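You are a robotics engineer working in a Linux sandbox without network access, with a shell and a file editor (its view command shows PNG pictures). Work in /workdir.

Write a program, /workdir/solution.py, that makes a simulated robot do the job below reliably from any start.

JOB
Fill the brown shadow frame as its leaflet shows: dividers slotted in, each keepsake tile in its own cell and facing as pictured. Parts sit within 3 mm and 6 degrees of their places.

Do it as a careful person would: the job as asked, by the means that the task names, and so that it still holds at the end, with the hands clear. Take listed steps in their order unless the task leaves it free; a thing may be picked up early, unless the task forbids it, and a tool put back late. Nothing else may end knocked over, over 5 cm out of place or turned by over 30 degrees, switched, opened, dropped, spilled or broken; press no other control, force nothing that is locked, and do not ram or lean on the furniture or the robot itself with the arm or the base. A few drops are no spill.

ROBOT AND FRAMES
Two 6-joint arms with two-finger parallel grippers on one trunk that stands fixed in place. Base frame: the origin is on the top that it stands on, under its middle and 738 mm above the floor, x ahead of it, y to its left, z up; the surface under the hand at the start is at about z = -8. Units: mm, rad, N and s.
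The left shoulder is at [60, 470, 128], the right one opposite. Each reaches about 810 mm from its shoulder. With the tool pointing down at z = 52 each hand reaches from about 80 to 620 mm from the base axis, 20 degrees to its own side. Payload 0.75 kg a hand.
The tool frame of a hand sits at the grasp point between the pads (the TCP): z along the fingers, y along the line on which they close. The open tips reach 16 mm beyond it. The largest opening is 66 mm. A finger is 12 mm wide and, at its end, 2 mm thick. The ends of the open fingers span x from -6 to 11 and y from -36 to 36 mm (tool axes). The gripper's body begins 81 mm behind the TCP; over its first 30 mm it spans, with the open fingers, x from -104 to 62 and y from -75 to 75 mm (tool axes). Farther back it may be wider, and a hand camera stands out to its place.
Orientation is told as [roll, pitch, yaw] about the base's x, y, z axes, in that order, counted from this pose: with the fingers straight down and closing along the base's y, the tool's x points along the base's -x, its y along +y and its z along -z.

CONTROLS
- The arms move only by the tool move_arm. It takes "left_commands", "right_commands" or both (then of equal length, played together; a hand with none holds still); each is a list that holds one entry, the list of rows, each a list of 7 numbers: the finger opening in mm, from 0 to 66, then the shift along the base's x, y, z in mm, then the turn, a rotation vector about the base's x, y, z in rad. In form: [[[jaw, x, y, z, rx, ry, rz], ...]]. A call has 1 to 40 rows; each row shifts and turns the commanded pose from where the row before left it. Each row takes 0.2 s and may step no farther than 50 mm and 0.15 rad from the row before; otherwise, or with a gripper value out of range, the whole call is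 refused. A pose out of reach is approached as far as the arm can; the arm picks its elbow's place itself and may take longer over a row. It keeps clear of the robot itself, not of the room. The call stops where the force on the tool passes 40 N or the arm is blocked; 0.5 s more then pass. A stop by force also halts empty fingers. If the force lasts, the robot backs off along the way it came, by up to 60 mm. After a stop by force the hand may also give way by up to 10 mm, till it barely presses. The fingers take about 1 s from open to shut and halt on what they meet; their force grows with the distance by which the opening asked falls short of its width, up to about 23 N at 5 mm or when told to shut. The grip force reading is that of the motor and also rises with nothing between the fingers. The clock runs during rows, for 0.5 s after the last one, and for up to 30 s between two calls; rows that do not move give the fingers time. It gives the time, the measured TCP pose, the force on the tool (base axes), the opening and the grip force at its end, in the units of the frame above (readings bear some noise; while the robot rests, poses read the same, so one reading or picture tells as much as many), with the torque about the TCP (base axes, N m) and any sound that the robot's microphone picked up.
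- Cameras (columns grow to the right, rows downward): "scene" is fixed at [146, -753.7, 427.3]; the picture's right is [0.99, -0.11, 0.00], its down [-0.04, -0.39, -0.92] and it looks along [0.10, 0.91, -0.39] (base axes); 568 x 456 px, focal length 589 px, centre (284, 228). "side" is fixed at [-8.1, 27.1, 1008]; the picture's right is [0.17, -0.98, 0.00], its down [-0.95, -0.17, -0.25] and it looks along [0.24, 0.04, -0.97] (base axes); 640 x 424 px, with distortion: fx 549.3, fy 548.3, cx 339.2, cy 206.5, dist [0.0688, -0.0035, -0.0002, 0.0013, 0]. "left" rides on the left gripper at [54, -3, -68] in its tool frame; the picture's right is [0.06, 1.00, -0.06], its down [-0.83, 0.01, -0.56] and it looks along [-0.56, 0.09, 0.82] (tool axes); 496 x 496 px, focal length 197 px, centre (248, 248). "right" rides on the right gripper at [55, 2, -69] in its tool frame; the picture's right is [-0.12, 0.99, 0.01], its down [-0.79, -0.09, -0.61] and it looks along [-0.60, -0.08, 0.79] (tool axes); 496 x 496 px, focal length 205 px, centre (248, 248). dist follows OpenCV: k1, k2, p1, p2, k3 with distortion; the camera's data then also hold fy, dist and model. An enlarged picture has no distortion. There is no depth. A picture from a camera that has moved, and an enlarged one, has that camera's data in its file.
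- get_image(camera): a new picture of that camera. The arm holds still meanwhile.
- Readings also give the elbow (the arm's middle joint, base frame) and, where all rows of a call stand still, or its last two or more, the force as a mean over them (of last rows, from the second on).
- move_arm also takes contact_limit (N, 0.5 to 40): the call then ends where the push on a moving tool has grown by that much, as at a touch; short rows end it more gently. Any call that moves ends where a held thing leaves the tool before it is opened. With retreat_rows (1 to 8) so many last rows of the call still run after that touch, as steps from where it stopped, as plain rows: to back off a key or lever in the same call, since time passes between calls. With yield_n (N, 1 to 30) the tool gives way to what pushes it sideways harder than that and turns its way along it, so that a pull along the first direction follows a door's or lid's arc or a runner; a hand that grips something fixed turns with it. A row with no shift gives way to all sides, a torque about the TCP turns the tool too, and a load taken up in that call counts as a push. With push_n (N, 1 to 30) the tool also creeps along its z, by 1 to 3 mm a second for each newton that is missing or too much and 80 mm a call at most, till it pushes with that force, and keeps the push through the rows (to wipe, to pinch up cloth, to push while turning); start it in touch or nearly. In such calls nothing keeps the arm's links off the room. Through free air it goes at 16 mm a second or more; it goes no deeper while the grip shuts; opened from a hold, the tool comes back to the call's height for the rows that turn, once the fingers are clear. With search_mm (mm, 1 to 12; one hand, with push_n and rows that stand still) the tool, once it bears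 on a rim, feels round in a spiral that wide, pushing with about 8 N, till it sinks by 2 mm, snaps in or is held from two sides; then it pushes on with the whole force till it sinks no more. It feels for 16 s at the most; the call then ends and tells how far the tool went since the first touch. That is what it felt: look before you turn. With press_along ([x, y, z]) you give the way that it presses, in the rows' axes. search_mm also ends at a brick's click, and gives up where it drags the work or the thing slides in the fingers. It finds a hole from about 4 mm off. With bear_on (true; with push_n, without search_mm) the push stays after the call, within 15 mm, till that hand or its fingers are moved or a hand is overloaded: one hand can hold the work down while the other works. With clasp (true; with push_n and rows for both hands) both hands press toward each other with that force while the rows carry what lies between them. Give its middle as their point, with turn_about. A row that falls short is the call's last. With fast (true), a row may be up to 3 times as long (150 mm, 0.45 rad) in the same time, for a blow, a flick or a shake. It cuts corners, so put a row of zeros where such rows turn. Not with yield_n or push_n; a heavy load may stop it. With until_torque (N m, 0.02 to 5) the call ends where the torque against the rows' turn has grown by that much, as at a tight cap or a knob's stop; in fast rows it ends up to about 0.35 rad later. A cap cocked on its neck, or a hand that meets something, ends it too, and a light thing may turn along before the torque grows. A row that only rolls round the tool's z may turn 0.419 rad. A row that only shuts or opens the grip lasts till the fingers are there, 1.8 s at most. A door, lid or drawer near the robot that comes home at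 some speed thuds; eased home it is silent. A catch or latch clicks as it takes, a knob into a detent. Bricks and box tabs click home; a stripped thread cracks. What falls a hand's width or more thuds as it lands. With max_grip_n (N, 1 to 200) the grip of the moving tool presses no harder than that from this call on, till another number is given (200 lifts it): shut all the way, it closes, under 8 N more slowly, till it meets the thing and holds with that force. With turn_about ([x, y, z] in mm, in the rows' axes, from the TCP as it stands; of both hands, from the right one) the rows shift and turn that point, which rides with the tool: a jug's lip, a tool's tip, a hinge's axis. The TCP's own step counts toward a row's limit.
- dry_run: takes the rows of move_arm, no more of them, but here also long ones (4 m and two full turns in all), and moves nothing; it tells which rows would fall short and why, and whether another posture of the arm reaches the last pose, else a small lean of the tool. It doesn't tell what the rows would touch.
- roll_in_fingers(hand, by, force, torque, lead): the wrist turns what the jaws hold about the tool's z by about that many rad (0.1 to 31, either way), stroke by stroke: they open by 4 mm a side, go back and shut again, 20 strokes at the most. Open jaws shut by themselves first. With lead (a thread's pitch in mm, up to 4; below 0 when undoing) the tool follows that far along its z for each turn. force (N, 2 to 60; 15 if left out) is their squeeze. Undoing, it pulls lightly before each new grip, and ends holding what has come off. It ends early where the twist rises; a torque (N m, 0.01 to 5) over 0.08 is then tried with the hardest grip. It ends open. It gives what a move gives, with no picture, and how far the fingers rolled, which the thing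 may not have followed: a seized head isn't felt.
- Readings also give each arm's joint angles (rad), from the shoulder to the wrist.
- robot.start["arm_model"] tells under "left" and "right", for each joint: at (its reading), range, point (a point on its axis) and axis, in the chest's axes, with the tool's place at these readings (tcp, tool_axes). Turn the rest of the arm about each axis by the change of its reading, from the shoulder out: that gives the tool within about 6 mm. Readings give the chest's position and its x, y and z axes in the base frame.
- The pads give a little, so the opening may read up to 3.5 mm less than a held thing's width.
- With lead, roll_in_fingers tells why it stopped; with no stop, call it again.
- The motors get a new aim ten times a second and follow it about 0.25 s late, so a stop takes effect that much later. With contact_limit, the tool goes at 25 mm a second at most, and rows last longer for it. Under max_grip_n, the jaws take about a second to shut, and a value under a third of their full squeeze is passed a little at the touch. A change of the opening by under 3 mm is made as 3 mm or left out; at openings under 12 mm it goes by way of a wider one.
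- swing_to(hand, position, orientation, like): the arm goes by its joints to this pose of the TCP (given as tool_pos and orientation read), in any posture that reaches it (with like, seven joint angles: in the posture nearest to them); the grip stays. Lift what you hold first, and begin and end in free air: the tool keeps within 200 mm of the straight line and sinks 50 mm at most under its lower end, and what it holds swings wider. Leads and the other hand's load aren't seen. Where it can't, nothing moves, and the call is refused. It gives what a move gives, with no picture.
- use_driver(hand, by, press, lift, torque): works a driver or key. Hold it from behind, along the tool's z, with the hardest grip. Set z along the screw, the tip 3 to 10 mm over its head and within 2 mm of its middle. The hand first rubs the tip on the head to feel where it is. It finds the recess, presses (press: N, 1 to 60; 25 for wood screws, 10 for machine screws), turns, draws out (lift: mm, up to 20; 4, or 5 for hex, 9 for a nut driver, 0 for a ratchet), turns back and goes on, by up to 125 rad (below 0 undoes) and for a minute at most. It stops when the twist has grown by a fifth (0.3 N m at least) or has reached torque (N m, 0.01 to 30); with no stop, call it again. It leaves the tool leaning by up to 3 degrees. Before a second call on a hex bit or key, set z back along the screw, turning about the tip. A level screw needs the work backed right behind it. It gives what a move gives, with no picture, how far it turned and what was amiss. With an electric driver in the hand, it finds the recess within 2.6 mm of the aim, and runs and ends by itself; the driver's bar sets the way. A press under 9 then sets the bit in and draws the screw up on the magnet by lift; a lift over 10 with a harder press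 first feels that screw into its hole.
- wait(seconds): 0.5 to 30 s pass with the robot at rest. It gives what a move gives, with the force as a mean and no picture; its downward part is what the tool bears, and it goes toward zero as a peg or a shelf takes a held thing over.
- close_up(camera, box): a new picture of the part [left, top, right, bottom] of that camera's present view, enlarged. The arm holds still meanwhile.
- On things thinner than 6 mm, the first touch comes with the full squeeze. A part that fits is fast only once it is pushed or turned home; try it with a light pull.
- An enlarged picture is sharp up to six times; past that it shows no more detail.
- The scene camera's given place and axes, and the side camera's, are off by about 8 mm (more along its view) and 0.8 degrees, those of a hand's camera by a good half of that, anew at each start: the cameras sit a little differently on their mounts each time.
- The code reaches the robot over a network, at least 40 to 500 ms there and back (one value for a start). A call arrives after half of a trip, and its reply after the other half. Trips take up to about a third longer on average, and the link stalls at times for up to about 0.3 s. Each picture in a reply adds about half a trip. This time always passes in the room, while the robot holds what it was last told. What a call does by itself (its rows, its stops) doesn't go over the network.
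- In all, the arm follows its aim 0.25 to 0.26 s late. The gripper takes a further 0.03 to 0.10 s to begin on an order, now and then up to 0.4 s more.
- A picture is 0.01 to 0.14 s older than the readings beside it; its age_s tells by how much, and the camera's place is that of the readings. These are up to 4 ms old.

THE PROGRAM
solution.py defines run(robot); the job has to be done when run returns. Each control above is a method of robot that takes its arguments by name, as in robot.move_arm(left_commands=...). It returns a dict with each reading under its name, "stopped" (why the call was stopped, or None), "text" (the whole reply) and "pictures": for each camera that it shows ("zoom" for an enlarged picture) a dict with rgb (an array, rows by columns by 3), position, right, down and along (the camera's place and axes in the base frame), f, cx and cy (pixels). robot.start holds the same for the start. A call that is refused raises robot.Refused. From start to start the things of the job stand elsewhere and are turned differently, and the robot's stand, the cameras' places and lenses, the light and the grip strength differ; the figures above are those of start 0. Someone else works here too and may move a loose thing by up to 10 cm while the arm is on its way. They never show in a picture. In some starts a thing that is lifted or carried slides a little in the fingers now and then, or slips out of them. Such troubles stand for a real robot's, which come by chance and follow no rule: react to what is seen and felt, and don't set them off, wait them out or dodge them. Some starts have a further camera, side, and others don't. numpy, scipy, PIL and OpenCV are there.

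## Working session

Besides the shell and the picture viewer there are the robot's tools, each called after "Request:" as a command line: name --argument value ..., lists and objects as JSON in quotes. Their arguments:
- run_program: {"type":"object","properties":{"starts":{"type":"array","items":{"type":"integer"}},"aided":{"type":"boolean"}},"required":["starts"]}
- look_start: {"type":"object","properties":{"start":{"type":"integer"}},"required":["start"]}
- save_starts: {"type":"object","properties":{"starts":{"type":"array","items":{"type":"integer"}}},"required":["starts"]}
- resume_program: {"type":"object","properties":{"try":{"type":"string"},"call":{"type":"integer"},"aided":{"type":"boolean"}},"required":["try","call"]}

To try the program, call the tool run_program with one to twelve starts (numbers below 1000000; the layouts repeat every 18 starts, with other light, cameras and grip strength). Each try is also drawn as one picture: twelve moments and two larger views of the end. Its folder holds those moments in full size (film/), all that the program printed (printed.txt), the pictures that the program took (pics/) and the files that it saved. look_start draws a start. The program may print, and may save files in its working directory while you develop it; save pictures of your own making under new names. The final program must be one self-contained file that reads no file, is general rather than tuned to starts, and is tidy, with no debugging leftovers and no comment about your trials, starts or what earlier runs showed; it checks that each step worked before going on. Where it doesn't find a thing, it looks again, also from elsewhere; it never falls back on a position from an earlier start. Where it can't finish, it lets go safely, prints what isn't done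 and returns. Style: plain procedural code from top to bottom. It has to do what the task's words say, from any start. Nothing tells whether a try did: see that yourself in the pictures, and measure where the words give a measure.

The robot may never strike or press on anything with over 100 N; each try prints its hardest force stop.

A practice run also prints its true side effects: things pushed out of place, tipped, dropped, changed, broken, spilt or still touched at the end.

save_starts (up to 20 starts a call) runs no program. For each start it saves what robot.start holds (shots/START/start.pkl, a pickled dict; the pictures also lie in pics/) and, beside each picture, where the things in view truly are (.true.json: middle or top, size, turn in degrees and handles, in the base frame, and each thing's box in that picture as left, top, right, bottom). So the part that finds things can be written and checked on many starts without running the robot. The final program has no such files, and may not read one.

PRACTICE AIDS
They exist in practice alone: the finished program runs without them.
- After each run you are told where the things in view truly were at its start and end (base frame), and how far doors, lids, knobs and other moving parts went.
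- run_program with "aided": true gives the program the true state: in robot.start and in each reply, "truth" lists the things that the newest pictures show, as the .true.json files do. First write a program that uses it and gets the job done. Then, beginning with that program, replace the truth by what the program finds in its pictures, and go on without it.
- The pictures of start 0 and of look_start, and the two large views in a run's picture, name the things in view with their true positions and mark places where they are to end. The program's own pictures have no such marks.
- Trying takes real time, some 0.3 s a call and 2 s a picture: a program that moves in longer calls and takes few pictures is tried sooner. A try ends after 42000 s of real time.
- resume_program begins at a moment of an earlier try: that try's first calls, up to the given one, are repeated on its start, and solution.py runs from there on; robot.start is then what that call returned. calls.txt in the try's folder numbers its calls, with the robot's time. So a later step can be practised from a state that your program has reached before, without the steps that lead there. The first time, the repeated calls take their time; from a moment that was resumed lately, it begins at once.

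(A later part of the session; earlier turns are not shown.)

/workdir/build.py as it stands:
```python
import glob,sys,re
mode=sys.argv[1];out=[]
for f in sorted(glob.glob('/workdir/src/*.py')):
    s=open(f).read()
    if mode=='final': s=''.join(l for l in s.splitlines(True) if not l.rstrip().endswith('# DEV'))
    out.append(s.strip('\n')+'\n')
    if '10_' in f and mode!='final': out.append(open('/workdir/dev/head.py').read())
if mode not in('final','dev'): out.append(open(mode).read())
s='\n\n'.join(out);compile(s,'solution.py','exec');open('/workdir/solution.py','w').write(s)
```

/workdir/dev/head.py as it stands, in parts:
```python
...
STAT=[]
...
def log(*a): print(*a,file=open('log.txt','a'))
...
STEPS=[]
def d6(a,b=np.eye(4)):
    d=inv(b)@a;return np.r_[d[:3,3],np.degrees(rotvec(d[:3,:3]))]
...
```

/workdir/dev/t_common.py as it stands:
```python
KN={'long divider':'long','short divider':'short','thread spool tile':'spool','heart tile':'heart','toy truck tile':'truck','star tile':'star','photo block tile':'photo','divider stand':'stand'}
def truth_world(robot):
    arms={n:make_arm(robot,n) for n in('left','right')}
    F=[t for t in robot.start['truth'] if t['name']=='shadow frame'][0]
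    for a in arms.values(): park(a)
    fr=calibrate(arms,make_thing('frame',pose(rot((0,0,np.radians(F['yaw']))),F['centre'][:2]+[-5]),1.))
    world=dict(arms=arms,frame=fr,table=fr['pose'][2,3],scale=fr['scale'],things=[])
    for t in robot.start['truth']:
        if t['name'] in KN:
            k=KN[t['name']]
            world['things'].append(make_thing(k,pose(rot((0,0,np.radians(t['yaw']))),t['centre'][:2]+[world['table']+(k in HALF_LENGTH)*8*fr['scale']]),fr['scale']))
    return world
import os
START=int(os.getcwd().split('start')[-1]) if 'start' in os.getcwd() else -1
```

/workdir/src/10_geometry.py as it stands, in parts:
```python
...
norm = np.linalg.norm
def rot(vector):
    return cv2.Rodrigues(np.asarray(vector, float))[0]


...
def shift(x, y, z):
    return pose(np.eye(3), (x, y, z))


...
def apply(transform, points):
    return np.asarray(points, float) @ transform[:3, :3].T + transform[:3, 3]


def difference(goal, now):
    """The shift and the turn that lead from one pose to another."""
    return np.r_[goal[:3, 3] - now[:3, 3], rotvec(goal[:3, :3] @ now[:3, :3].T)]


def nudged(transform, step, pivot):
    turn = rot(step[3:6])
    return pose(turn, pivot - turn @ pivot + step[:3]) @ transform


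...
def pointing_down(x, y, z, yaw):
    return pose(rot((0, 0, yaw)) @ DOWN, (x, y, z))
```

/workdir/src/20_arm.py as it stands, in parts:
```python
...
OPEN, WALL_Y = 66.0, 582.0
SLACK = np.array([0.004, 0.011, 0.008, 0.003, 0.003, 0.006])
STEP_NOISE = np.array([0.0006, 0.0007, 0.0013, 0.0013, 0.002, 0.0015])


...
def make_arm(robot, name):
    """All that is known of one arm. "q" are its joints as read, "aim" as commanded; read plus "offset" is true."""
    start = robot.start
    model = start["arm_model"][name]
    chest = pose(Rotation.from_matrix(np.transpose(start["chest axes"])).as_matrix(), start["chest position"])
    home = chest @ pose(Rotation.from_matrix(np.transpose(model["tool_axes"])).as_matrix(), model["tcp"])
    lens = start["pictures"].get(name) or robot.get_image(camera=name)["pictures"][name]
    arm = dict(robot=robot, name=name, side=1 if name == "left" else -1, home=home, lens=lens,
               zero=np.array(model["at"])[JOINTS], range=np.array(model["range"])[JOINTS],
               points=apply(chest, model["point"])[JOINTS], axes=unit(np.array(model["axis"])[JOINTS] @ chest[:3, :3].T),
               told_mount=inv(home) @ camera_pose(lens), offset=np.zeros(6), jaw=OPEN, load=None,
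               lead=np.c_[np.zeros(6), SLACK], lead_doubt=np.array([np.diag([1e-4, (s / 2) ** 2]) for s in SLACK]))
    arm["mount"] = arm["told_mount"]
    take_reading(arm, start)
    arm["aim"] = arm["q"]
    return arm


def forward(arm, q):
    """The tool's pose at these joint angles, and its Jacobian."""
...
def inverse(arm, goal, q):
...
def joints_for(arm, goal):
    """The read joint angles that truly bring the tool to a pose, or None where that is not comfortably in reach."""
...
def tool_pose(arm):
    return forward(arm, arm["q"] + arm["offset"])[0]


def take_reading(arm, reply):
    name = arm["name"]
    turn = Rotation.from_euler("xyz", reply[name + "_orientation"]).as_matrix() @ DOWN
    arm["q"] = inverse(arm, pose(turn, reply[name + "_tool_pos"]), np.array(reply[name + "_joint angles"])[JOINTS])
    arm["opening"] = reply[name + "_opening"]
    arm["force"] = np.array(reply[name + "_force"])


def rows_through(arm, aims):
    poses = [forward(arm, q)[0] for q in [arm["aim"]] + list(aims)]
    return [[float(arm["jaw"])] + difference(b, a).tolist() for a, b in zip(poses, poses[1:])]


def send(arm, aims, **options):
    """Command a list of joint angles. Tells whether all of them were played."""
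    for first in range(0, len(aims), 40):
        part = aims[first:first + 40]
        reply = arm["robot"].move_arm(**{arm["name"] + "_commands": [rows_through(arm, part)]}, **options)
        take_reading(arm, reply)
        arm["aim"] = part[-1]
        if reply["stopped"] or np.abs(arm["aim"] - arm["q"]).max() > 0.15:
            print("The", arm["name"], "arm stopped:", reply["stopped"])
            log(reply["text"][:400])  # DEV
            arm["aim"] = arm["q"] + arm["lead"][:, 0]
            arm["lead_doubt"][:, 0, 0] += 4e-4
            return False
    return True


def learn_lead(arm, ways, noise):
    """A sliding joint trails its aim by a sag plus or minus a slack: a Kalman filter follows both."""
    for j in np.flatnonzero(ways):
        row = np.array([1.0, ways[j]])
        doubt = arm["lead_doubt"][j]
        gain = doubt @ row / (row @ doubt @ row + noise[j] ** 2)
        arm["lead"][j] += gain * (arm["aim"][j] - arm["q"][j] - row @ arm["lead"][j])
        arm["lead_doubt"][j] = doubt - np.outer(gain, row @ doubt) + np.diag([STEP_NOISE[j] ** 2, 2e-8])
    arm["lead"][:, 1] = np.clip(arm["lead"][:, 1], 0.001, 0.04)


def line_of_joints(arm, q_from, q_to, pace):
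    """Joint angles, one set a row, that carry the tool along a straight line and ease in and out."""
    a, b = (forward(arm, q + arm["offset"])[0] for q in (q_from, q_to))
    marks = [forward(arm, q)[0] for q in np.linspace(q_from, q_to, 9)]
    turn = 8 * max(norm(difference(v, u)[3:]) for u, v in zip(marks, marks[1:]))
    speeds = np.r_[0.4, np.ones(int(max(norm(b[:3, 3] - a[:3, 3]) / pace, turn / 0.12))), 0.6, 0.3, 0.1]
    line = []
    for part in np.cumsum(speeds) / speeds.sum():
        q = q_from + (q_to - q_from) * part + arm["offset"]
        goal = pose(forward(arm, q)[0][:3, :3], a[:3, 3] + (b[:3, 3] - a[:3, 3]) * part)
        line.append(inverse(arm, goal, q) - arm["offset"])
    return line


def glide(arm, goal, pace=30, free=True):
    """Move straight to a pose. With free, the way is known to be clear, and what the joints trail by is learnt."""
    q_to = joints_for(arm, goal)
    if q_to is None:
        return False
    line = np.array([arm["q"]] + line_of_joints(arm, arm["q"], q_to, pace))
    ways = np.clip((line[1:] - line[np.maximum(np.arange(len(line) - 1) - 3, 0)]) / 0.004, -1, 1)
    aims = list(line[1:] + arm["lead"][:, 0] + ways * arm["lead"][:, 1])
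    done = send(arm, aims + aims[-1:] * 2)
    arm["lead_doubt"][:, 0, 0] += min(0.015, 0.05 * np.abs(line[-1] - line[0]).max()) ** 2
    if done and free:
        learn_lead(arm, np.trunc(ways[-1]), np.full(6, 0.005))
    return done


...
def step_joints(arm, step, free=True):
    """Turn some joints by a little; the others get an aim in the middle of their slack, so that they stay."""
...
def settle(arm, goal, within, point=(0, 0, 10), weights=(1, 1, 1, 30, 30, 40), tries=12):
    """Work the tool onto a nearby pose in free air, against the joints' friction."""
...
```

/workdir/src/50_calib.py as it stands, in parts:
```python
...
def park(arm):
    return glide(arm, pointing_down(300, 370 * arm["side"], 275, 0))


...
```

```bash
cd /workdir && cat runs/014_start1/log.txt
```

```text
tilt 0 [ 1.16  0.27  1.6   0.01  1.26 -0.01] [[ 10.15  -1.35  -4.77 -16.4   -2.19  11.77]
 [  4.21  11.81  10.37   3.04   1.91   6.03]]
wait       [0. 0. 0. 0. 0. 0.] [0. 0. 0. 0. 0. 0. 0. 0. 0. 0. 0. 0.]
zero1      [0. 0. 0. 0. 0. 0.] [0. 0. 0. 0. 0. 0. 0. 0. 0. 0. 0. 0.]
zero5      [0. 0. 0. 0. 0. 0.] [0. 0. 0. 0. 0. 0. 0. 0. 0. 0. 0. 0.]
tiny2      [0. 0. 0. 0. 0. 0.] [0. 0. 0. 0. 0. 0. 0. 0. 0. 0. 0. 0.]
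wait       [0. 0. 0. 0. 0. 0.] [0. 0. 0. 0. 0. 0.]
j2         [0.4  0.68 0.94 0.01 2.28 0.73] [ 0.   2.6 -0.   2.6  2.6 -0.  -1.3  1.   1.   5.4  5.2  5. ]
j5         [0.36 0.57 3.03 1.37 3.98 1.05] [ 0.  -2.  -2.2  4.5 11.2 -1.3  3.4 -1.7  2.5 -0.6  6.   3.8]
j5slow     [0.28 6.22 8.88 1.18 4.23 0.46] [ 0.   3.1  6.6  4.1 -2.  -1.5 -3.  -8.3 -3.4 -2.3 -4.5 -6.2]
allslow    [2.92 2.36 2.86 1.49 2.36 2.6 ] [ 0.   0.4 -2.8 -0.6  0.9 -2.1 -1.6 -4.8  2.9 -2.1  1.1 -4.6]
tilt 0.3 [ 1.16  0.47  1.32 -0.    1.64  0.  ] [[ -0.67  34.84 -73.95 -15.31  26.63   8.25]
 [  4.55  12.     4.77   1.71   2.07   6.12]]
wait       [0.04 0.15 0.31 0.01 0.18 0.04] [0.  0.  0.  0.  0.  0.  0.2 0.2 0.2 0.2 0.5 0.5]
zero1      [0. 0. 0. 0. 0. 0.] [ 0.  0.  0. -0. -0. -0. -0. -0. -0. -0. -0. -0.]
zero5      [0. 0. 0. 0. 0. 0.] [0. 0. 0. 0. 0. 0. 0. 0. 0. 0. 0. 0.]
tiny2      [0. 0. 0. 0. 0. 0.] [0.  0.1 0.1 0.1 0.1 0.1 0.1 0.1 0.1 0.1 0.1 0.1]
wait       [0. 0. 0. 0. 0. 0.] [0. 0. 0. 0. 0. 0.]
j2         [0.3  0.44 0.58 0.59 1.81 0.4 ] [ 0.   0.   0.  -1.6 -1.9  0.4 -3.7 -3.7  0.7 -1.1 -4.6  0. ]
j5         [0.41 0.66 1.58 1.81 3.82 0.61] [ 0.  -2.9  0.4 -0.5 -0.6  4.5  7.2  9.7  4.7  1.1  0.   9.1]
j5slow     [ 0.94  2.92 10.17  1.1   5.18  0.38] [  0.  -11.8 -12.5 -19.1 -18.6 -21.7 -20.1 -16.9 -25.8 -30.2 -24.2 -28.4]
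allslow    [2.04 2.17 3.48 1.51 2.37 1.35] [  0.   -4.8 -13.4  -8.   -7.3  -6.7  -3.6  -8.2  -5.5  -6.5  -7.1  -7.3]
tilt -0.3 [ 1.16  0.1   1.88  0.01  0.85 -0.01] [[ -0.67  49.11 -85.62 -24.87  21.92  22.83]
 [  4.55  10.82   3.18   1.2    2.13   4.82]]
wait       [0. 0. 0. 0. 0. 0.] [0. 0. 0. 0. 0. 0. 0. 0. 0. 0. 0. 0.]
zero1      [0. 0. 0. 0. 0. 0.] [0. 0. 0. 0. 0. 0. 0. 0. 0. 0. 0. 0.]
zero5      [0. 0. 0. 0. 0. 0.] [0. 0. 0. 0. 0. 0. 0. 0. 0. 0. 0. 0.]
tiny2      [0.01 0.08 0.01 0.01 0.53 0.02] [0.  0.  2.8 2.8 2.8 1.6 1.6 1.6 1.6 1.6 1.6 1.6]
wait       [0. 0. 0. 0. 0. 0.] [0. 0. 0. 0. 0. 0.]
j2         [0.06 0.05 0.06 0.1  0.02 0.3 ] [0.  2.1 2.1 2.1 2.1 2.1 2.1 2.1 2.1 2.1 2.1 2.1]
j5         [0.46 0.4  0.38 2.56 2.83 3.45] [  0.   -9.4  -5.1  -3.8  -3.7 -10.8  -3.8  -4.5  -8.9  -9.1  -2.7  -9.2]
j5slow     [1.95 4.42 3.49 3.3  2.6  2.81] [ 0.   7.3  5.6  7.4  2.5  7.6  2.3  8.3  8.1 11.3  8.2  6.1]
allslow    [2.05 1.26 1.58 3.68 2.05 3.44] [ 0.  -3.3 -0.9 -7.1 -4.1 -6.5 -2.8 -7.1 -3.5 -1.9 -4.3 -3.3]
left hand would fall short: row 1 (row 1: the arm is stretched; short by 208.0 mm and 0.0 rad; no clear posture reaches the last pose from here)
```

```bash
cd /workdir && cat > dev/t_e4.py <<'E'
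def run(robot):
    arms={n:make_arm(robot,n) for n in('left','right')}
    for a in arms.values(): park(a)
    a=arms['left']
    g=pointing_down(230,80,130,-1.16);glide(a,g)
    def show(tag,rows,n=10,**k):
        D=[]
        for i in range(n):
            take_reading(a,robot.move_arm(left_commands=[[[66.]+[float(x) for x in r] for r in rows]],**k));D.append(difference(tool_pose(a),g)*[1,1,1,1e3,1e3,1e3])
        D=np.array(D)[1:];c=np.polyfit(np.arange(len(D)),D,1);R=D-np.arange(len(D))[:,None]*c[0]-c[1]
        log(f'{tag:12s} drift',c[0],'jitter',R.std(0),'mean',D.mean(0))
    e=np.eye(6);Z=[0*e[0]]*2
    show('x .3',[-e[0]*6]+[e[0]*.3]*20+Z)
    show('x .34',[-e[0]*6.8]+[e[0]*.34]*20+Z)
    show('x .26',[-e[0]*5.2]+[e[0]*.26]*20+Z)
    show('x 6',[-e[0]*6]+Z+[e[0]*6]+Z)
    show('z 12',[e[2]*12]+Z+[-e[2]*12]+Z)
    show('z 1',[e[2]*12]+Z+[-e[2]*1]*12+Z)
    show('rz 2',[-e[5]*.04]+[e[5]*.002]*20+Z)
    show('rz 2.4',[-e[5]*.048]+[e[5]*.0024]*20+Z)
    show('rz 1.64',[-e[5]*.0328]+[e[5]*.00164]*20+Z)
    show('z 12 lim',[e[2]*12]+Z+[-e[2]*12]+Z,contact_limit=30)
    show('z 12 fast',[e[2]*12]+Z+[-e[2]*12]+Z,fast=True)
    show('x .1',[e[0]*.1,-e[0]*.1])
    show('x .5',[e[0]*.5,-e[0]*.5])
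    show('x 1.5',[e[0]*1.5,-e[0]*1.5])
E
python3 build.py dev/t_e4.py
```

```text
(no output)
```

Request:
run_program --starts '[1]' --aided true

```text
start 1: the program ran to its end; ended at 503 s after 143 calls; force stops 0; side effects: none; picture: runs/015_start1/film.png
truly, at the start (base frame, mm): shadow frame middle [194.0, 36.0, 14.0], turned 14.0 degrees; long divider middle [177.0, 243.0, 19.0], turned -57.0 degrees; short divider middle [250.0, 290.0, 20.0], turned 123.0 degrees; long divider middle [213.0, 266.0, 19.0], turned -57.0 degrees; short divider middle [286.0, 313.0, 20.0], turned 136.0 degrees; toy truck tile middle [322.0, -186.0, 18.0], turned 9.0 degrees; thread spool tile middle [354.0, -294.0, 21.0], turned 73.0 degrees; heart tile middle [247.0, -330.0, 17.0], turned -117.0 degrees; star tile middle [411.0, -23.0, 17.0], turned -47.0 degrees; photo block tile middle [504.0, -176.0, 17.0], turned -15.0 degrees; divider stand middle [231.0, 278.0, 8.0], turned -57.0 degrees; frame leaflet middle [547.0, 76.0, 123.0], turned -77.0 degrees
truly, at the end (base frame, mm): shadow frame middle [194.0, 36.0, 14.0], turned 14.0 degrees; long divider middle [177.0, 243.0, 19.0], turned -57.0 degrees; short divider middle [250.0, 290.0, 20.0], turned 123.0 degrees; long divider middle [213.0, 266.0, 19.0], turned -57.0 degrees; short divider middle [286.0, 313.0, 20.0], turned 136.0 degrees; toy truck tile middle [322.0, -186.0, 18.0], turned 9.0 degrees; thread spool tile middle [354.0, -294.0, 21.0], turned 73.0 degrees; heart tile middle [247.0, -330.0, 17.0], turned -117.0 degrees; star tile middle [411.0, -23.0, 17.0], turned -47.0 degrees; photo block tile middle [504.0, -176.0, 17.0], turned -15.0 degrees; divider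 stand middle [231.0, 278.0, 8.0], turned -57.0 degrees; pink album page middle [375.0, -518.0, 18.0], turned -94.0 degrees; frame leaflet middle [547.0, 76.0, 123.0], turned -77.0 degrees; title cover middle [472.0, -525.0, 16.0], turned -94.0 degrees; page rest middle [466.0, -604.0, 7.0], turned -94.0 degrees; back cover middle [365.0, -676.0, 34.0], turned -94.0 degrees
```

```bash
cd /workdir && cat runs/015_start1/log.txt
```

```text
x .3         drift [ 0.   -0.05 -0.   -0.18 -0.08 -0.12] jitter [0.28 0.27 0.06 0.72 0.31 0.29] mean [-4.84  0.16 -7.58  5.35 15.38 -7.16]
x .34        drift [-0.79 -0.04 -0.38  0.91  0.21  0.34] jitter [0.18 0.11 0.19 0.7  0.38 0.5 ] mean [-9.21 -0.74 -8.92  7.56 15.85 -6.81]
x .26        drift [ 0.74  0.05  0.32 -0.77 -0.11 -0.22] jitter [0.26 0.38 0.46 1.67 0.77 0.59] mean [-8.08  0.4  -9.46 10.32 16.19 -6.91]
x 6          drift [-0.07 -0.03 -0.01 -0.18 -0.08 -0.  ] jitter [0.39 0.21 0.05 0.89 0.38 0.01] mean [-4.94  0.06 -7.44  4.54 15.02 -7.94]
z 12         drift [-0.01  0.09 -0.14  0.23  0.06  0.  ] jitter [0.24 0.45 0.62 1.6  0.82 0.01] mean [-3.03 -2.77 -4.02 -5.84 10.43 -6.01]
z 1          drift [ 0.02  0.05 -0.05  0.12  0.05  0.23] jitter [0.13 0.34 0.48 1.18 0.51 0.73] mean [-2.66 -2.96 -3.24 -6.29 10.36 -6.68]
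rz 2         drift [-0.11  0.05 -0.08  0.52  0.57 -2.09] jitter [0.28 0.36 0.18 1.98 1.28 2.76] mean [ -2.92  -0.54  -5.98   3.75  15.78 -28.05]
rz 2.4       drift [ 0.07 -0.04 -0.02 -0.16 -0.24  0.75] jitter [0.31 0.57 0.07 2.41 1.95 2.68] mean [ -2.93  -0.67  -6.24   3.29  16.31 -28.82]
rz 1.64      drift [ 0.05  0.05  0.02  0.32 -0.07 -0.92] jitter [0.27 0.34 0.11 1.79 1.65 1.52] mean [ -2.77  -0.04  -6.88   5.01  18.08 -34.8 ]
z 12 lim     drift [-0.09  0.17 -0.22  0.65  0.45 -0.08] jitter [0.19 0.4  0.51 1.3  1.29 0.45] mean [ -1.97  -2.29  -3.63  -1.93  15.68 -35.41]
z 12 fast    drift [-0.1   0.18 -0.16  0.54  0.4   0.17] jitter [0.16 0.29 0.49 1.13 1.21 0.25] mean [ -1.91  -2.11  -4.08  -2.38  15.01 -34.42]
x .1         drift [ 0.01 -0.06 -0.03 -0.   -0.13 -0.  ] jitter [0.08 0.21 0.07 0.66 0.54 0.01] mean [ -2.    -2.19  -4.32  -1.76  14.67 -33.97]
x .5         drift [-0.    0.01 -0.   -0.   -0.   -0.  ] jitter [0.   0.03 0.   0.   0.   0.  ] mean [ -2.    -2.22  -4.4   -1.68  14.46 -33.97]
x 1.5        drift [ 0.    0.02 -0.03  0.01  0.15  0.  ] jitter [0.05 0.07 0.13 0.04 0.59 0.  ] mean [ -1.94  -2.    -4.84  -1.54  16.45 -33.96]
```

```bash
cd /workdir && python3 - <<'E'
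s=open('src/20_arm.py').read()
a=s.index('def rows_through');b=s.index('def learn_lead')
s=s[:a]+'''def rows_through(arm, aims):
    """The rows that lead through these joint angles, and the pose they end at. The robot rounds rows, so this does too."""
    rows, command = [], arm["command"]
    for q in aims:
        step = difference(forward(arm, q)[0], command)
        step = np.r_[step[:3].round(1), step[3:].round(4)]
        rows.append([float(arm["jaw"])] + step.tolist())
        command = nudged(command, step, command[:3, 3])
    return {arm["name"] + "_commands": [rows]}, command


def send(arm, aims, **options):
    """Command a list of joint angles. Tells whether all of them were played."""
    for first in range(0, len(aims), 40):
        part = aims[first:first + 40]
        rows, command = rows_through(arm, part)
        if np.abs(part[-1] - arm["aim"]).max() > 0.15 and "would fall short" in arm["robot"].dry_run(**rows)["text"]:
            log("DRY", arm["robot"].dry_run(**rows)["text"][:300])  # DEV
            return False
        reply = arm["robot"].move_arm(**rows, **options)
        take_reading(arm, reply)
        arm["aim"], arm["command"] = part[-1], command
        if "heard" in reply["text"]: log("HEARD", reply["text"].split("heard")[1][:60])  # DEV
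        if reply["stopped"] or "out of reach" in reply["text"]:
            log("STOP", reply["stopped"], [l for l in reply["text"].split("\\n") if "out of reach" in l])  # DEV
            arm["aim"], arm["command"] = arm["q"], forward(arm, arm["q"])[0]
            arm["lead_doubt"][:, 0, 0] += 4e-4
            return False
    return True


'''+s[b:]
s=s.replace('''    arm["aim"] = arm["q"]
    return arm''','''    arm["aim"], arm["command"] = arm["q"], forward(arm, arm["q"])[0]
    return arm''')
open('src/20_arm.py','w').write(s)
E
cat > dev/t_e4.py <<'E'
exec(open('/workdir/dev/t_common.py').read())
def run(robot):
    arms={n:make_arm(robot,n) for n in('left','right')}
    for a in arms.values(): park(a)
    a=arms['left' if START==1 else 'right']
    g=pointing_down(230,80,90,-1.16) if START==1 else pointing_down(230,40,80,1.16)
    glide(a,g);e=np.eye(6);out={}
    for i in range(14):
        for style in 'ABCDF':
            settle(a,g,1.0,tries=4);T0=tool_pose(a);J=forward(a,a['q'])[1];q0=a['q']
            if style=='A': step_joints(a,np.linalg.solve(J,-3*e[2]))
            if style=='C': step_joints(a,-3/J[2,1]*e[1])
            if style in'BF':
                aim=a['aim'].copy();aim[1]=a['q'][1]-3/J[2,1]+a['lead'][1].sum();send(a,list(np.linspace(a['aim'],aim,3 if style=='B' else 12)[1:]))
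            if style=='D':
                d=np.linalg.solve(J,-e[2]);d*=(a['q'][1]-3/J[2,1]+a['lead'][1].sum()-a['aim'][1])/d[1];send(a,list(np.linspace(a['aim'],a['aim']+d,3)[1:]))
            out.setdefault(style,[]).append(np.r_[np.kron(np.eye(2),rot((0,0,q0[0])))@difference(tool_pose(a)@shift(0,0,25),T0@shift(0,0,25))*[1,1,1,1e3,1e3,1e3],(a['q']-q0)*1e3])
    for k,v in out.items(): log(k,'mean',np.mean(v,0)[:6],'std',np.std(v,0))
    log(a['lead'].T*1e3,np.mean([s[1] for s in STAT]))
    pickle.dump((STEPS,STAT),open('steps.pkl','wb'))
E
python3 build.py dev/t_e4.py
```

```text
(no output)
```

Request:
run_program --starts '[1,9]' --aided true

```text
start 1: the program ran to its end; ended at 368 s after 237 calls; force stops 0; side effects: none; picture: runs/016_start1/film.png
truly, at the start (base frame, mm): shadow frame middle [194.0, 36.0, 14.0], turned 14.0 degrees; long divider middle [177.0, 243.0, 19.0], turned -57.0 degrees; short divider middle [250.0, 290.0, 20.0], turned 123.0 degrees; long divider middle [213.0, 266.0, 19.0], turned -57.0 degrees; short divider middle [286.0, 313.0, 20.0], turned 136.0 degrees; toy truck tile middle [322.0, -186.0, 18.0], turned 9.0 degrees; thread spool tile middle [354.0, -294.0, 21.0], turned 73.0 degrees; heart tile middle [247.0, -330.0, 17.0], turned -117.0 degrees; star tile middle [411.0, -23.0, 17.0], turned -47.0 degrees; photo block tile middle [504.0, -176.0, 17.0], turned -15.0 degrees; divider stand middle [231.0, 278.0, 8.0], turned -57.0 degrees; frame leaflet middle [547.0, 76.0, 123.0], turned -77.0 degrees
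truly, at the end (base frame, mm): shadow frame middle [194.0, 36.0, 14.0], turned 14.0 degrees; long divider middle [177.0, 243.0, 19.0], turned -57.0 degrees; short divider middle [250.0, 290.0, 20.0], turned 123.0 degrees; long divider middle [213.0, 266.0, 19.0], turned -57.0 degrees; short divider middle [286.0, 313.0, 20.0], turned 136.0 degrees; toy truck tile middle [322.0, -186.0, 18.0], turned 9.0 degrees; thread spool tile middle [354.0, -294.0, 21.0], turned 73.0 degrees; heart tile middle [247.0, -330.0, 17.0], turned -117.0 degrees; star tile middle [411.0, -23.0, 17.0], turned -47.0 degrees; photo block tile middle [504.0, -176.0, 17.0], turned -15.0 degrees; divider stand middle [231.0, 278.0, 8.0], turned -57.0 degrees; pink album page middle [375.0, -518.0, 18.0], turned -94.0 degrees; frame leaflet middle [547.0, 76.0, 123.0], turned -77.0 degrees; title cover middle [472.0, -525.0, 16.0], turned -94.0 degrees; page rest middle [466.0, -604.0, 7.0], turned -94.0 degrees; back cover middle [365.0, -676.0, 34.0], turned -94.0 degrees

start 9: the program ran to its end; ended at 400 s after 272 calls; force stops 0; side effects: none; picture: runs/016_start9/film.png
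truly, at the start (base frame, mm): shadow frame middle [217.0, 81.0, 11.0], turned -86.0 degrees; long divider middle [172.0, 261.0, 16.0], turned -76.0 degrees; short divider middle [244.0, 279.0, 16.0], turned 104.0 degrees; long divider middle [192.0, 265.0, 16.0], turned -77.0 degrees; short divider middle [280.0, 288.0, 16.0], turned 104.0 degrees; toy truck tile middle [369.0, -119.0, 15.0], turned 70.0 degrees; thread spool tile middle [100.0, -49.0, 18.0], turned 0.0 degrees; heart tile middle [388.0, -245.0, 14.0], turned -5.0 degrees; star tile middle [256.0, -189.0, 14.0], turned 161.0 degrees; photo block tile middle [318.0, -397.0, 14.0], turned 6.0 degrees; frame leaflet middle [520.0, 153.0, 124.0], turned -90.0 degrees; divider stand middle [226.0, 274.0, 6.0], turned -76.0 degrees
truly, at the end (base frame, mm): shadow frame middle [217.0, 81.0, 11.0], turned -86.0 degrees; long divider middle [172.0, 261.0, 16.0], turned -76.0 degrees; short divider middle [244.0, 279.0, 16.0], turned 104.0 degrees; long divider middle [192.0, 265.0, 16.0], turned -77.0 degrees; short divider middle [280.0, 288.0, 16.0], turned 104.0 degrees; toy truck tile middle [369.0, -119.0, 15.0], turned 70.0 degrees; thread spool tile middle [100.0, -49.0, 18.0], turned 0.0 degrees; heart tile middle [388.0, -245.0, 14.0], turned -5.0 degrees; star tile middle [256.0, -189.0, 14.0], turned 161.0 degrees; photo block tile middle [318.0, -397.0, 14.0], turned 6.0 degrees; divider stand middle [226.0, 274.0, 6.0], turned -76.0 degrees; frame leaflet middle [520.0, 153.0, 124.0], turned -90.0 degrees
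```

```bash
cd /workdir && cat runs/016_start*/log.txt
```

```text
A mean [ 1.21 -0.01 -2.12 -0.93 -5.29 -0.29] std [0.81 0.33 1.06 1.79 4.74 1.22 0.62 2.6  2.05 1.93 3.15 1.33]
B mean [ 0.03 -0.15 -2.94 -1.28  5.07  0.64] std [0.8  0.48 0.76 1.58 3.79 1.28 0.74 2.01 1.34 1.69 2.97 0.91]
C mean [-0.03  0.17 -3.08  0.21  4.86  0.5 ] std [1.01 0.3  0.93 1.32 5.59 1.18 0.68 2.13 1.26 1.42 3.79 1.74]
D mean [  3.21   0.12 -10.49  -0.01 -23.5    0.72] std [ 1.34  0.3   4.08  0.74 12.22  0.96  0.68  1.79 14.74  0.81 26.7   0.91]
F mean [ 0.33  0.23 -2.51  1.    3.14 -0.42] std [1.28 0.39 0.75 1.69 6.62 1.4  0.54 1.9  0.98 1.81 5.19 1.5 ]
[[ 10.65   0.43 -10.07 -21.76   3.68  19.33]
 [  5.1   12.67   4.5    1.     1.17   2.22]] 2.0285714285714285
A mean [-0.56 -0.03 -3.28 -0.43  1.55  0.5 ] std [0.79 0.5  1.21 2.69 4.73 1.19 0.37 3.11 5.11 1.83 6.05 1.28]
B mean [ 0.13 -0.21 -2.63 -2.26 -2.39  0.21] std [0.88 0.72 1.89 4.08 4.76 1.26 0.34 3.41 4.79 1.6  5.29 1.29]
C mean [ 0.16 -0.27 -2.51 -1.54 -1.59 -0.14] std [0.67 0.48 1.27 2.88 3.43 0.51 0.49 2.83 4.58 1.39 3.75 0.88]
D mean [ -0.75   0.38 -23.48  11.44  15.46   1.18] std [ 0.85  0.72 15.22  7.98 11.1   1.74  0.39  2.9  53.58  1.31 65.88  2.01]
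F mean [ 0.57 -0.26 -3.71 -3.21 -5.47 -0.07] std [1.35 0.96 2.15 5.27 7.33 0.96 0.33 3.26 3.53 2.33 5.75 1.08]
[[ 10.29   9.76 -28.14 -27.68  11.05  15.76]
 [  5.17  14.77   1.56   1.45   1.     2.04]] 2.2857142857142856
```

```bash
cd /workdir && cat > dev/t_e4.py <<'E'
exec(open('/workdir/dev/t_common.py').read())
def run(robot):
    arms={n:make_arm(robot,n) for n in('left','right')}
    for a in arms.values(): park(a)
    a=arms['left' if START==1 else 'right']
    g=pointing_down(230,80,90,-1.16) if START==1 else pointing_down(230,40,80,1.16)
    glide(a,g);settle(a,g,.7,tries=6);step_joints(a,np.zeros(6))
    def show(tag,rows,n=10,**k):
        D=[]
        for i in range(n):
            take_reading(a,robot.move_arm(**{a['name']+'_commands':[[[66.]+[float(x) for x in r] for r in rows]]},**k));D.append(a['q']*1e3)
        D=np.array(D);D-=D[0]
        log(f'{tag:12s}',D[1:].std(0).round(1),D[:,4].round(1),D[:,2].round(1))
    e=np.eye(6);Z=[0*e[0]]*2
    pm=lambda v,n=1:[v,-v]*n
    show('z .1 x5',pm(e[2]*.1,5))
    show('z .5 x5',pm(e[2]*.5,5))
    show('z 2',pm(e[2]*2))
    show('rz .3 x5',pm(e[5]*.0003,5))
    show('rz 2',pm(e[5]*.002))
    show('rx .3 x5',pm(e[3]*.0003,5))
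    show('rx 2',pm(e[3]*.002))
    J=forward(a,a['q'])[1];v=J[:,1]*.004;v=np.r_[v[:3].round(1),v[3:].round(4)]
    show('j2 4',pm(v))
    show('j2 4 rest',pm(v)+Z*3)
    show('z 12',pm(e[2]*12))
    show('z 12 rest',pm(e[2]*12)+Z*3)
    show('z 20 slow',[e[2]*20]+Z+[-e[2]*2]*10+Z)
    show('z 20 slower',[e[2]*20]+Z+[-e[2]*2]*7+[-e[2]*.5]*12+Z)
E
python3 build.py dev/t_e4.py
```

```text
(no output)
```

Request:
run_program --starts '[1,9]' --aided true

```text
start 1: the program ran to its end; ended at 339 s after 143 calls; force stops 0; side effects: none; picture: runs/017_start1/film.png
truly, at the start (base frame, mm): shadow frame middle [194.0, 36.0, 14.0], turned 14.0 degrees; long divider middle [177.0, 243.0, 19.0], turned -57.0 degrees; short divider middle [250.0, 290.0, 20.0], turned 123.0 degrees; long divider middle [213.0, 266.0, 19.0], turned -57.0 degrees; short divider middle [286.0, 313.0, 20.0], turned 136.0 degrees; toy truck tile middle [322.0, -186.0, 18.0], turned 9.0 degrees; thread spool tile middle [354.0, -294.0, 21.0], turned 73.0 degrees; heart tile middle [247.0, -330.0, 17.0], turned -117.0 degrees; star tile middle [411.0, -23.0, 17.0], turned -47.0 degrees; photo block tile middle [504.0, -176.0, 17.0], turned -15.0 degrees; divider stand middle [231.0, 278.0, 8.0], turned -57.0 degrees; frame leaflet middle [547.0, 76.0, 123.0], turned -77.0 degrees
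truly, at the end (base frame, mm): shadow frame middle [194.0, 36.0, 14.0], turned 14.0 degrees; long divider middle [177.0, 243.0, 19.0], turned -57.0 degrees; short divider middle [250.0, 290.0, 20.0], turned 123.0 degrees; long divider middle [213.0, 266.0, 19.0], turned -57.0 degrees; short divider middle [286.0, 313.0, 20.0], turned 136.0 degrees; toy truck tile middle [322.0, -186.0, 18.0], turned 9.0 degrees; thread spool tile middle [354.0, -294.0, 21.0], turned 73.0 degrees; heart tile middle [247.0, -330.0, 17.0], turned -117.0 degrees; star tile middle [411.0, -23.0, 17.0], turned -47.0 degrees; photo block tile middle [504.0, -176.0, 17.0], turned -15.0 degrees; divider stand middle [231.0, 278.0, 8.0], turned -57.0 degrees; pink album page middle [375.0, -518.0, 18.0], turned -94.0 degrees; frame leaflet middle [547.0, 76.0, 123.0], turned -77.0 degrees; title cover middle [472.0, -525.0, 16.0], turned -94.0 degrees; page rest middle [466.0, -604.0, 7.0], turned -94.0 degrees; back cover middle [365.0, -676.0, 34.0], turned -94.0 degrees

start 9: the program ran to its end; ended at 334 s after 143 calls; force stops 0; side effects: none; picture: runs/017_start9/film.png
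truly, at the start (base frame, mm): shadow frame middle [217.0, 81.0, 11.0], turned -86.0 degrees; long divider middle [172.0, 261.0, 16.0], turned -76.0 degrees; short divider middle [244.0, 279.0, 16.0], turned 104.0 degrees; long divider middle [192.0, 265.0, 16.0], turned -77.0 degrees; short divider middle [280.0, 288.0, 16.0], turned 104.0 degrees; toy truck tile middle [369.0, -119.0, 15.0], turned 70.0 degrees; thread spool tile middle [100.0, -49.0, 18.0], turned 0.0 degrees; heart tile middle [388.0, -245.0, 14.0], turned -5.0 degrees; star tile middle [256.0, -189.0, 14.0], turned 161.0 degrees; photo block tile middle [318.0, -397.0, 14.0], turned 6.0 degrees; frame leaflet middle [520.0, 153.0, 124.0], turned -90.0 degrees; divider stand middle [226.0, 274.0, 6.0], turned -76.0 degrees
truly, at the end (base frame, mm): shadow frame middle [217.0, 81.0, 11.0], turned -86.0 degrees; long divider middle [172.0, 261.0, 16.0], turned -76.0 degrees; short divider middle [244.0, 279.0, 16.0], turned 104.0 degrees; long divider middle [192.0, 265.0, 16.0], turned -77.0 degrees; short divider middle [280.0, 288.0, 16.0], turned 104.0 degrees; toy truck tile middle [369.0, -119.0, 15.0], turned 70.0 degrees; thread spool tile middle [100.0, -49.0, 18.0], turned 0.0 degrees; heart tile middle [388.0, -245.0, 14.0], turned -5.0 degrees; star tile middle [256.0, -189.0, 14.0], turned 161.0 degrees; photo block tile middle [318.0, -397.0, 14.0], turned 6.0 degrees; divider stand middle [226.0, 274.0, 6.0], turned -76.0 degrees; frame leaflet middle [520.0, 153.0, 124.0], turned -90.0 degrees
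```

```bash
cd /workdir && cat runs/017_start*/log.txt
```

```text
z .1 x5      [0.  0.4 0.6 0.  1.  0. ] [0.  0.7 0.7 0.7 0.7 2.9 0.7 0.3 0.3 2.8] [ 0.  -1.2 -1.2 -1.2 -1.2 -2.  -1.2 -0.2 -0.2 -1.6]
z .5 x5      [0.1 0.3 0.5 0.  1.  0.1] [ 0.  -2.1 -2.3 -2.1  0.2  0.2 -2.1 -2.1 -2.3 -2.1] [ 0.   0.2  0.8  0.4 -0.6 -0.6  0.2  0.4  0.8  0.4]
z 2          [0.1 0.4 0.7 0.  1.8 0.1] [ 0.   4.3  2.5  2.3  0.1 -0.1  4.3  4.6  4.4  4.1] [ 0.  -0.8 -1.4 -1.  -0.2  0.4 -0.8 -1.8 -1.2 -0.2]
rz .3 x5     [0.1 0.3 0.5 0.  1.  0.1] [ 0.   0.  -2.3 -2.1 -1.9  0.4 -2.1 -2.1 -2.1 -2.1] [ 0.   0.   0.8  0.4 -0.2 -1.   0.2  0.2  0.4  0.4]
rz 2         [0.1 0.3 0.5 0.  1.1 0.1] [0.  0.  2.5 2.3 2.3 2.3 2.5 2.5 0.2 0.2] [ 0.   0.  -1.4 -0.8 -0.8 -0.8 -1.4 -1.4 -0.6 -0.6]
rx .3 x5     [0.1 0.2 0.3 0.  1.  0.1] [ 0.   2.  -0.3 -0.3  1.8  1.8  2.  -0.3  2.   1.8] [0.  0.  0.9 0.9 0.6 0.6 0.  0.9 0.  0.6]
rx 2         [0.1 0.3 0.4 0.  1.6 0.1] [0.  6.2 6.2 6.2 9.3 9.3 9.5 9.7 9.7 9.7] [ 0.  -0.7 -0.7 -0.7 -0.3 -0.3 -0.9 -1.3 -1.3 -1.3]
j2 4         [0.1 0.3 0.4 0.  0.4 0.1] [ 0.   0.8  1.   1.   0.   0.1  0.  -0.2  0.8  0.8] [ 0.   0.7  0.1  0.1  0.  -0.4  0.   0.6  0.7  0.7]
j2 4 rest    [0.1 0.2 0.3 0.  0.6 0.1] [ 0.  -1.  -1.  -0.2 -1.  -1.  -0.2  0.3  0.3  0.3] [ 0.  -0.1 -0.1  0.6 -0.1  0.1  0.6 -0.2 -0.2 -0.2]
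z 12         [0.1 0.3 0.9 0.  1.8 0.1] [ 0.  -2.7 -0.9 -2.7 -3.5 -3.5  2.7 -1.8 -1.8 -1.7] [ 0.   0.8  1.4  0.8  1.6  1.7 -1.4  0.2  0.2 -0.2]
z 12 rest    [0.1 0.4 1.7 0.  1.6 0.1] [ 0.  -1.4 -2.5 -2.2 -4.6 -2.6 -3.8 -0.5 -5.1 -5.6] [0.  0.5 1.7 3.  3.8 2.9 3.2 2.5 5.2 6.7]
z 20 slow    [0.3 1.  2.  0.  1.6 0.3] [ 0.  -2.3  2.7  2.1  0.9  1.3  0.3 -1.7  1.9  0.2] [ 0.   2.8 -1.8 -1.5  1.   2.4  2.   3.5 -0.1  3.7]
z 20 slower  [0.1 0.6 1.5 0.  1.6 0.1] [ 0.   0.9 -0.   0.2 -1.3 -1.  -1.6  1.4  2.7  3. ] [ 0.  -2.7 -1.3 -0.4  0.3  0.1  2.2 -2.2 -1.4 -2.5]
z .1 x5      [0.3 0.3 0.7 0.8 2.2 0.7] [ 0.  -4.  -4.3 -0.5 -0.5 -2.3 -2.8  2.1  1.8 -0.8] [ 0.  -0.1  0.7  0.1  0.1 -0.7  0.4 -1.3 -0.5 -1.5]
z .5 x5      [0.1 0.4 0.8 0.  0.2 0.1] [ 0.  -1.3 -1.3 -1.4 -1.3 -1.  -1.3 -1.  -1.6 -1.6] [0.  4.8 4.8 2.8 4.8 4.  4.8 4.  3.1 3.1]
z 2          [0.3 0.3 0.5 0.9 1.5 0.4] [ 0.  -4.7 -4.7 -6.6 -5.1 -2.1 -2.4 -2.4 -4.4 -2.5] [0.  1.2 1.2 0.8 1.9 0.2 0.9 0.9 0.4 1.5]
rz .3 x5     [0.2 0.2 0.4 0.6 1.  0.3] [ 0.  -3.6 -3.2 -3.2 -3.2 -3.2 -2.2 -3.2 -0.3 -3.6] [ 0.   0.8  0.   0.   0.   0.  -0.   0.   0.8  0.8]
rz 2         [0.  0.2 0.4 0.  0.2 0. ] [0.  0.  0.  0.  0.  0.  0.3 0.3 0.3 0.3] [ 0.   0.   0.   0.   0.   0.  -0.8 -0.8 -0.8 -0.8]
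rx .3 x5     [0.3 1.1 2.  0.4 1.1 0.2] [ 0.   0.5  0.2  0.  -0.1  0.2 -3.3 -0.8 -0.8 -0.8] [ 0.  -3.  -2.8  0.  -2.  -2.8  0.2  1.9  1.9  1.9]
rx 2         [0.1 1.1 2.2 0.  0.6 0.1] [ 0.   0.   0.   0.   0.  -0.2 -1.2 -1.2 -1.2 -1.2] [0.  0.  0.  0.  0.  2.8 4.6 4.6 4.6 4.6]
j2 4         [0.1 0.7 1.4 0.3 1.2 0.4] [ 0.  -0.7 -2.  -1.5 -1.4 -4.7 -1.6 -1.3 -1.6 -0.5] [ 0.   1.6 -0.7  1.3 -1.2  1.8 -0.7  2.2  3.   0.4]
j2 4 rest    [0.3 0.7 1.3 0.8 2.7 0.4] [ 0.   2.8  1.9  6.2  1.   2.5  1.  -2.  -2.5 -2.5] [ 0.   1.3  2.5 -0.   0.5  1.5  0.5  2.7  3.7  3.7]
z 12         [0.2 0.6 4.1 0.2 2.5 0.5] [ 0.  -4.1 -6.  -6.  -1.7 -6.   2.2 -3.9 -1.8 -4. ] [ 0.   6.   6.9  5.4 -4.2  7.2 -2.5  4.4  0.4 -1.1]
z 12 rest    [0.2 0.6 3.9 0.1 2.9 0.2] [ 0.   2.7  5.   4.  -3.1 -3.4 -0.1  3.3 -0.3  2.1] [ 0.  -0.6 -2.  -1.8  8.3  8.5  5.6  3.6  4.5  0.7]
z 20 slow    [0.2 0.9 3.4 0.1 2.2 0.5] [ 0.  -2.3 -1.5 -3.  -0.8  2.  -4.2 -1.   2.4 -3.6] [ 0.   5.8  1.1  6.1  4.8 -0.6  6.8  1.  -3.4  6.3]
z 20 slower  [0.2 1.  4.2 0.1 2.4 0.6] [ 0.  -4.1 -1.8 -0.3 -3.9  0.8 -0.6 -6.8 -5.4 -3.7] [ 0.   8.2  3.1  1.9  8.2 -2.1  3.4 12.5  8.6  4. ]
```

```bash
cd /workdir && python3 - <<'E'
s=open('src/20_arm.py').read()
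s=s.replace('STEP_NOISE = np.array([0.0006, 0.0007, 0.0013, 0.0013, 0.002, 0.0015])\n','')
s=s.replace('''jaw=OPEN, load=None,
               lead=np.c_[np.zeros(6), SLACK], lead_doubt=np.array([np.diag([1e-4, (s / 2) ** 2]) for s in SLACK]))''','''sag=np.zeros(6), jaw=OPEN)''')
s=s.replace('''            arm["lead_doubt"][:, 0, 0] += 4e-4\n''','')
a=s.index('def learn_lead');b=s.index('def line_of_joints')
s=s[:a]+s[b:]
a=s.index('def glide')
s=s[:a]+'''def aims_along(arm, q_to, pace):
    """Aims for a straight way: each joint is led by its sag, and by its friction's slack in the way that it turns."""
    line = np.array([arm["q"]] + line_of_joints(arm, arm["q"], q_to, pace))
    ways = np.clip((line[1:] - line[np.maximum(np.arange(len(line) - 1) - 3, 0)]) / 0.004, -1, 1)
    return list(line[1:] + arm["sag"] + ways * SLACK), ways[-1]


def glide(arm, goal, pace=30):
    """Move straight to a pose through free air."""
    q_to = joints_for(arm, goal)
    if q_to is None:
        return False
    aims, ways = aims_along(arm, q_to, pace)
    done = send(arm, aims + aims[-1:])
    arm["sag"] += done * 0.7 * np.abs(ways) * np.clip(q_to - arm["q"], -0.03, 0.03)
    return done


def descent(arm, goal, drop):
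    """The joint angles at a pose and a drop above it, and the way that each joint last turns on coming down."""
    q_to, q_up = (inverse(arm, shift(0, 0, z) @ goal, arm["q"] + arm["offset"]) - arm["offset"] for z in (0, drop))
    return q_to, q_up, np.where(q_to - q_up > -2e-4 * drop, 1, -1)


def lower(arm, goal, shake=0.0):
    """Go on down to a pose just below; shake (rad) rocks the arm meanwhile, to work a part loose that sticks."""
    q_to, _, ways = descent(arm, goal, 8)
    count = int(norm(difference(goal, tool_pose(arm))[:3]) / 2.5) + 2
    aims = list(np.linspace(arm["aim"], q_to + arm["sag"] + ways * SLACK, count + 1)[1:])
    for k in range(16 * (shake > 0)):
        rocking = np.sin(k * np.array([0.9, 0, 0, 1.3, 1.7, 0.7])) * (SLACK + shake * np.array([0.5, 0, 0, 0.5, 1.5, 2]))
        aims.append(q_to + arm["sag"] + ways * SLACK * (0, 1, 1, 0, 0, 0) + rocking)
    return send(arm, aims + [aims[count - 1]])


def settle(arm, goal, points, within, tries):
    """Bring points that ride with the tool to where they are with the tool at its goal, sideways and in height.

    The hand comes down in the same way each time, so that friction leaves the same miss, which is learnt.
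    """
    q_to, q_up, ways = descent(arm, goal, 8)
    for n in range(tries):
        rise, _ = aims_along(arm, q_up, 30)
        back = q_up + arm["sag"] - ways * (SLACK + 0.003)
        down = q_up + np.outer((0, 0.3, 0.6, 0.8, 0.93, 1, 1), q_to - q_up) + arm["sag"] + ways * SLACK
        if not send(arm, rise[:-2] + [back, back] + list(down)):
            return False
        miss = np.abs(apply(tool_pose(arm), points) - apply(goal, points))
        STEPS.append((arm["name"], n, q_to - arm["q"], d6(tool_pose(arm), goal), miss.max(0)))  # DEV
        if norm(miss[:, :2], axis=1).max() < within[0] and miss[:, 2].max() < within[1]:
            return True
        arm["sag"] += max(0.35, 0.85 / (n + 1) ** 0.6) * np.clip(q_to - arm["q"], -0.03, 0.03)
    return False


def set_jaw(arm, opening, **options):
    arm["jaw"] = float(np.clip(opening, 0, OPEN))
    return send(arm, [arm["aim"]] * 2, **options)
'''
open('src/20_arm.py','w').write(s)
E
cat > dev/t_e4.py <<'E'
exec(open('/workdir/dev/t_common.py').read())
def run(robot):
    arms={n:make_arm(robot,n) for n in('left','right')}
    for a in arms.values(): park(a)
    a=arms['left' if START==1 else 'right']
    P=np.array([(86,0,25),(-86,0,25)]);rng=np.random.default_rng(0)
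    for i in range(10):
        g=pointing_down(230+rng.normal()*15,(80 if START==1 else 30)+rng.normal()*15,75,rng.normal())
        glide(a,pointing_down(250,200*a['side'],110,0));glide(a,shift(0,0,35)@g);glide(a,shift(0,0,12)@g);n=len(STEPS)
        settle(a,g,P,(.55,1.),10);o=[]
        for d in(3,8,14,20):
            lower(a,shift(0,0,-d)@g);o.append(rot((0,0,a['q'][0]))@difference(tool_pose(a)@shift(0,0,25),shift(0,0,-d)@g@shift(0,0,25))[:3])
        log(np.array([norm(s[4][:2]) for s in STEPS[n:]]).round(1),*np.round(o,1))
    log(a['sag']*1e3,np.std([s[2] for s in STEPS if s[1]>1],0)*1e3,np.std([s[3] for s in STEPS if s[1]>1],0),np.std([s[3] for s in STEPS if s[1]==0],0))
E
python3 build.py dev/t_e4.py
```

```text
(no output)
```

Request:
run_program --starts '[1,9]' --aided true

```text
start 1: the program ran to its end; ended at 287 s after 136 calls; force stops 0; side effects: none; picture: runs/018_start1/film.png
truly, at the start (base frame, mm): shadow frame middle [194.0, 36.0, 14.0], turned 14.0 degrees; long divider middle [177.0, 243.0, 19.0], turned -57.0 degrees; short divider middle [250.0, 290.0, 20.0], turned 123.0 degrees; long divider middle [213.0, 266.0, 19.0], turned -57.0 degrees; short divider middle [286.0, 313.0, 20.0], turned 136.0 degrees; toy truck tile middle [322.0, -186.0, 18.0], turned 9.0 degrees; thread spool tile middle [354.0, -294.0, 21.0], turned 73.0 degrees; heart tile middle [247.0, -330.0, 17.0], turned -117.0 degrees; star tile middle [411.0, -23.0, 17.0], turned -47.0 degrees; photo block tile middle [504.0, -176.0, 17.0], turned -15.0 degrees; divider stand middle [231.0, 278.0, 8.0], turned -57.0 degrees; frame leaflet middle [547.0, 76.0, 123.0], turned -77.0 degrees
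truly, at the end (base frame, mm): shadow frame middle [194.0, 36.0, 14.0], turned 14.0 degrees; long divider middle [177.0, 243.0, 19.0], turned -57.0 degrees; short divider middle [250.0, 290.0, 20.0], turned 123.0 degrees; long divider middle [213.0, 266.0, 19.0], turned -57.0 degrees; short divider middle [286.0, 313.0, 20.0], turned 136.0 degrees; toy truck tile middle [322.0, -186.0, 18.0], turned 9.0 degrees; thread spool tile middle [354.0, -294.0, 21.0], turned 73.0 degrees; heart tile middle [247.0, -330.0, 17.0], turned -117.0 degrees; star tile middle [411.0, -23.0, 17.0], turned -47.0 degrees; photo block tile middle [504.0, -176.0, 17.0], turned -15.0 degrees; divider stand middle [231.0, 278.0, 8.0], turned -57.0 degrees; pink album page middle [375.0, -518.0, 18.0], turned -94.0 degrees; frame leaflet middle [547.0, 76.0, 123.0], turned -77.0 degrees; title cover middle [472.0, -525.0, 16.0], turned -94.0 degrees; page rest middle [466.0, -604.0, 7.0], turned -94.0 degrees; back cover middle [365.0, -676.0, 34.0], turned -94.0 degrees

start 9: the program ran to its end; ended at 336 s after 151 calls; force stops 0; side effects: none; picture: runs/018_start9/film.png
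truly, at the start (base frame, mm): shadow frame middle [217.0, 81.0, 11.0], turned -86.0 degrees; long divider middle [172.0, 261.0, 16.0], turned -76.0 degrees; short divider middle [244.0, 279.0, 16.0], turned 104.0 degrees; long divider middle [192.0, 265.0, 16.0], turned -77.0 degrees; short divider middle [280.0, 288.0, 16.0], turned 104.0 degrees; toy truck tile middle [369.0, -119.0, 15.0], turned 70.0 degrees; thread spool tile middle [100.0, -49.0, 18.0], turned 0.0 degrees; heart tile middle [388.0, -245.0, 14.0], turned -5.0 degrees; star tile middle [256.0, -189.0, 14.0], turned 161.0 degrees; photo block tile middle [318.0, -397.0, 14.0], turned 6.0 degrees; frame leaflet middle [520.0, 153.0, 124.0], turned -90.0 degrees; divider stand middle [226.0, 274.0, 6.0], turned -76.0 degrees
truly, at the end (base frame, mm): shadow frame middle [217.0, 81.0, 11.0], turned -86.0 degrees; long divider middle [172.0, 261.0, 16.0], turned -76.0 degrees; short divider middle [244.0, 279.0, 16.0], turned 104.0 degrees; long divider middle [192.0, 265.0, 16.0], turned -77.0 degrees; short divider middle [280.0, 288.0, 16.0], turned 104.0 degrees; toy truck tile middle [369.0, -119.0, 15.0], turned 70.0 degrees; thread spool tile middle [100.0, -49.0, 18.0], turned 0.0 degrees; heart tile middle [388.0, -245.0, 14.0], turned -5.0 degrees; star tile middle [256.0, -189.0, 14.0], turned 161.0 degrees; photo block tile middle [318.0, -397.0, 14.0], turned 6.0 degrees; divider stand middle [226.0, 274.0, 6.0], turned -76.0 degrees; frame leaflet middle [520.0, 153.0, 124.0], turned -90.0 degrees
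```

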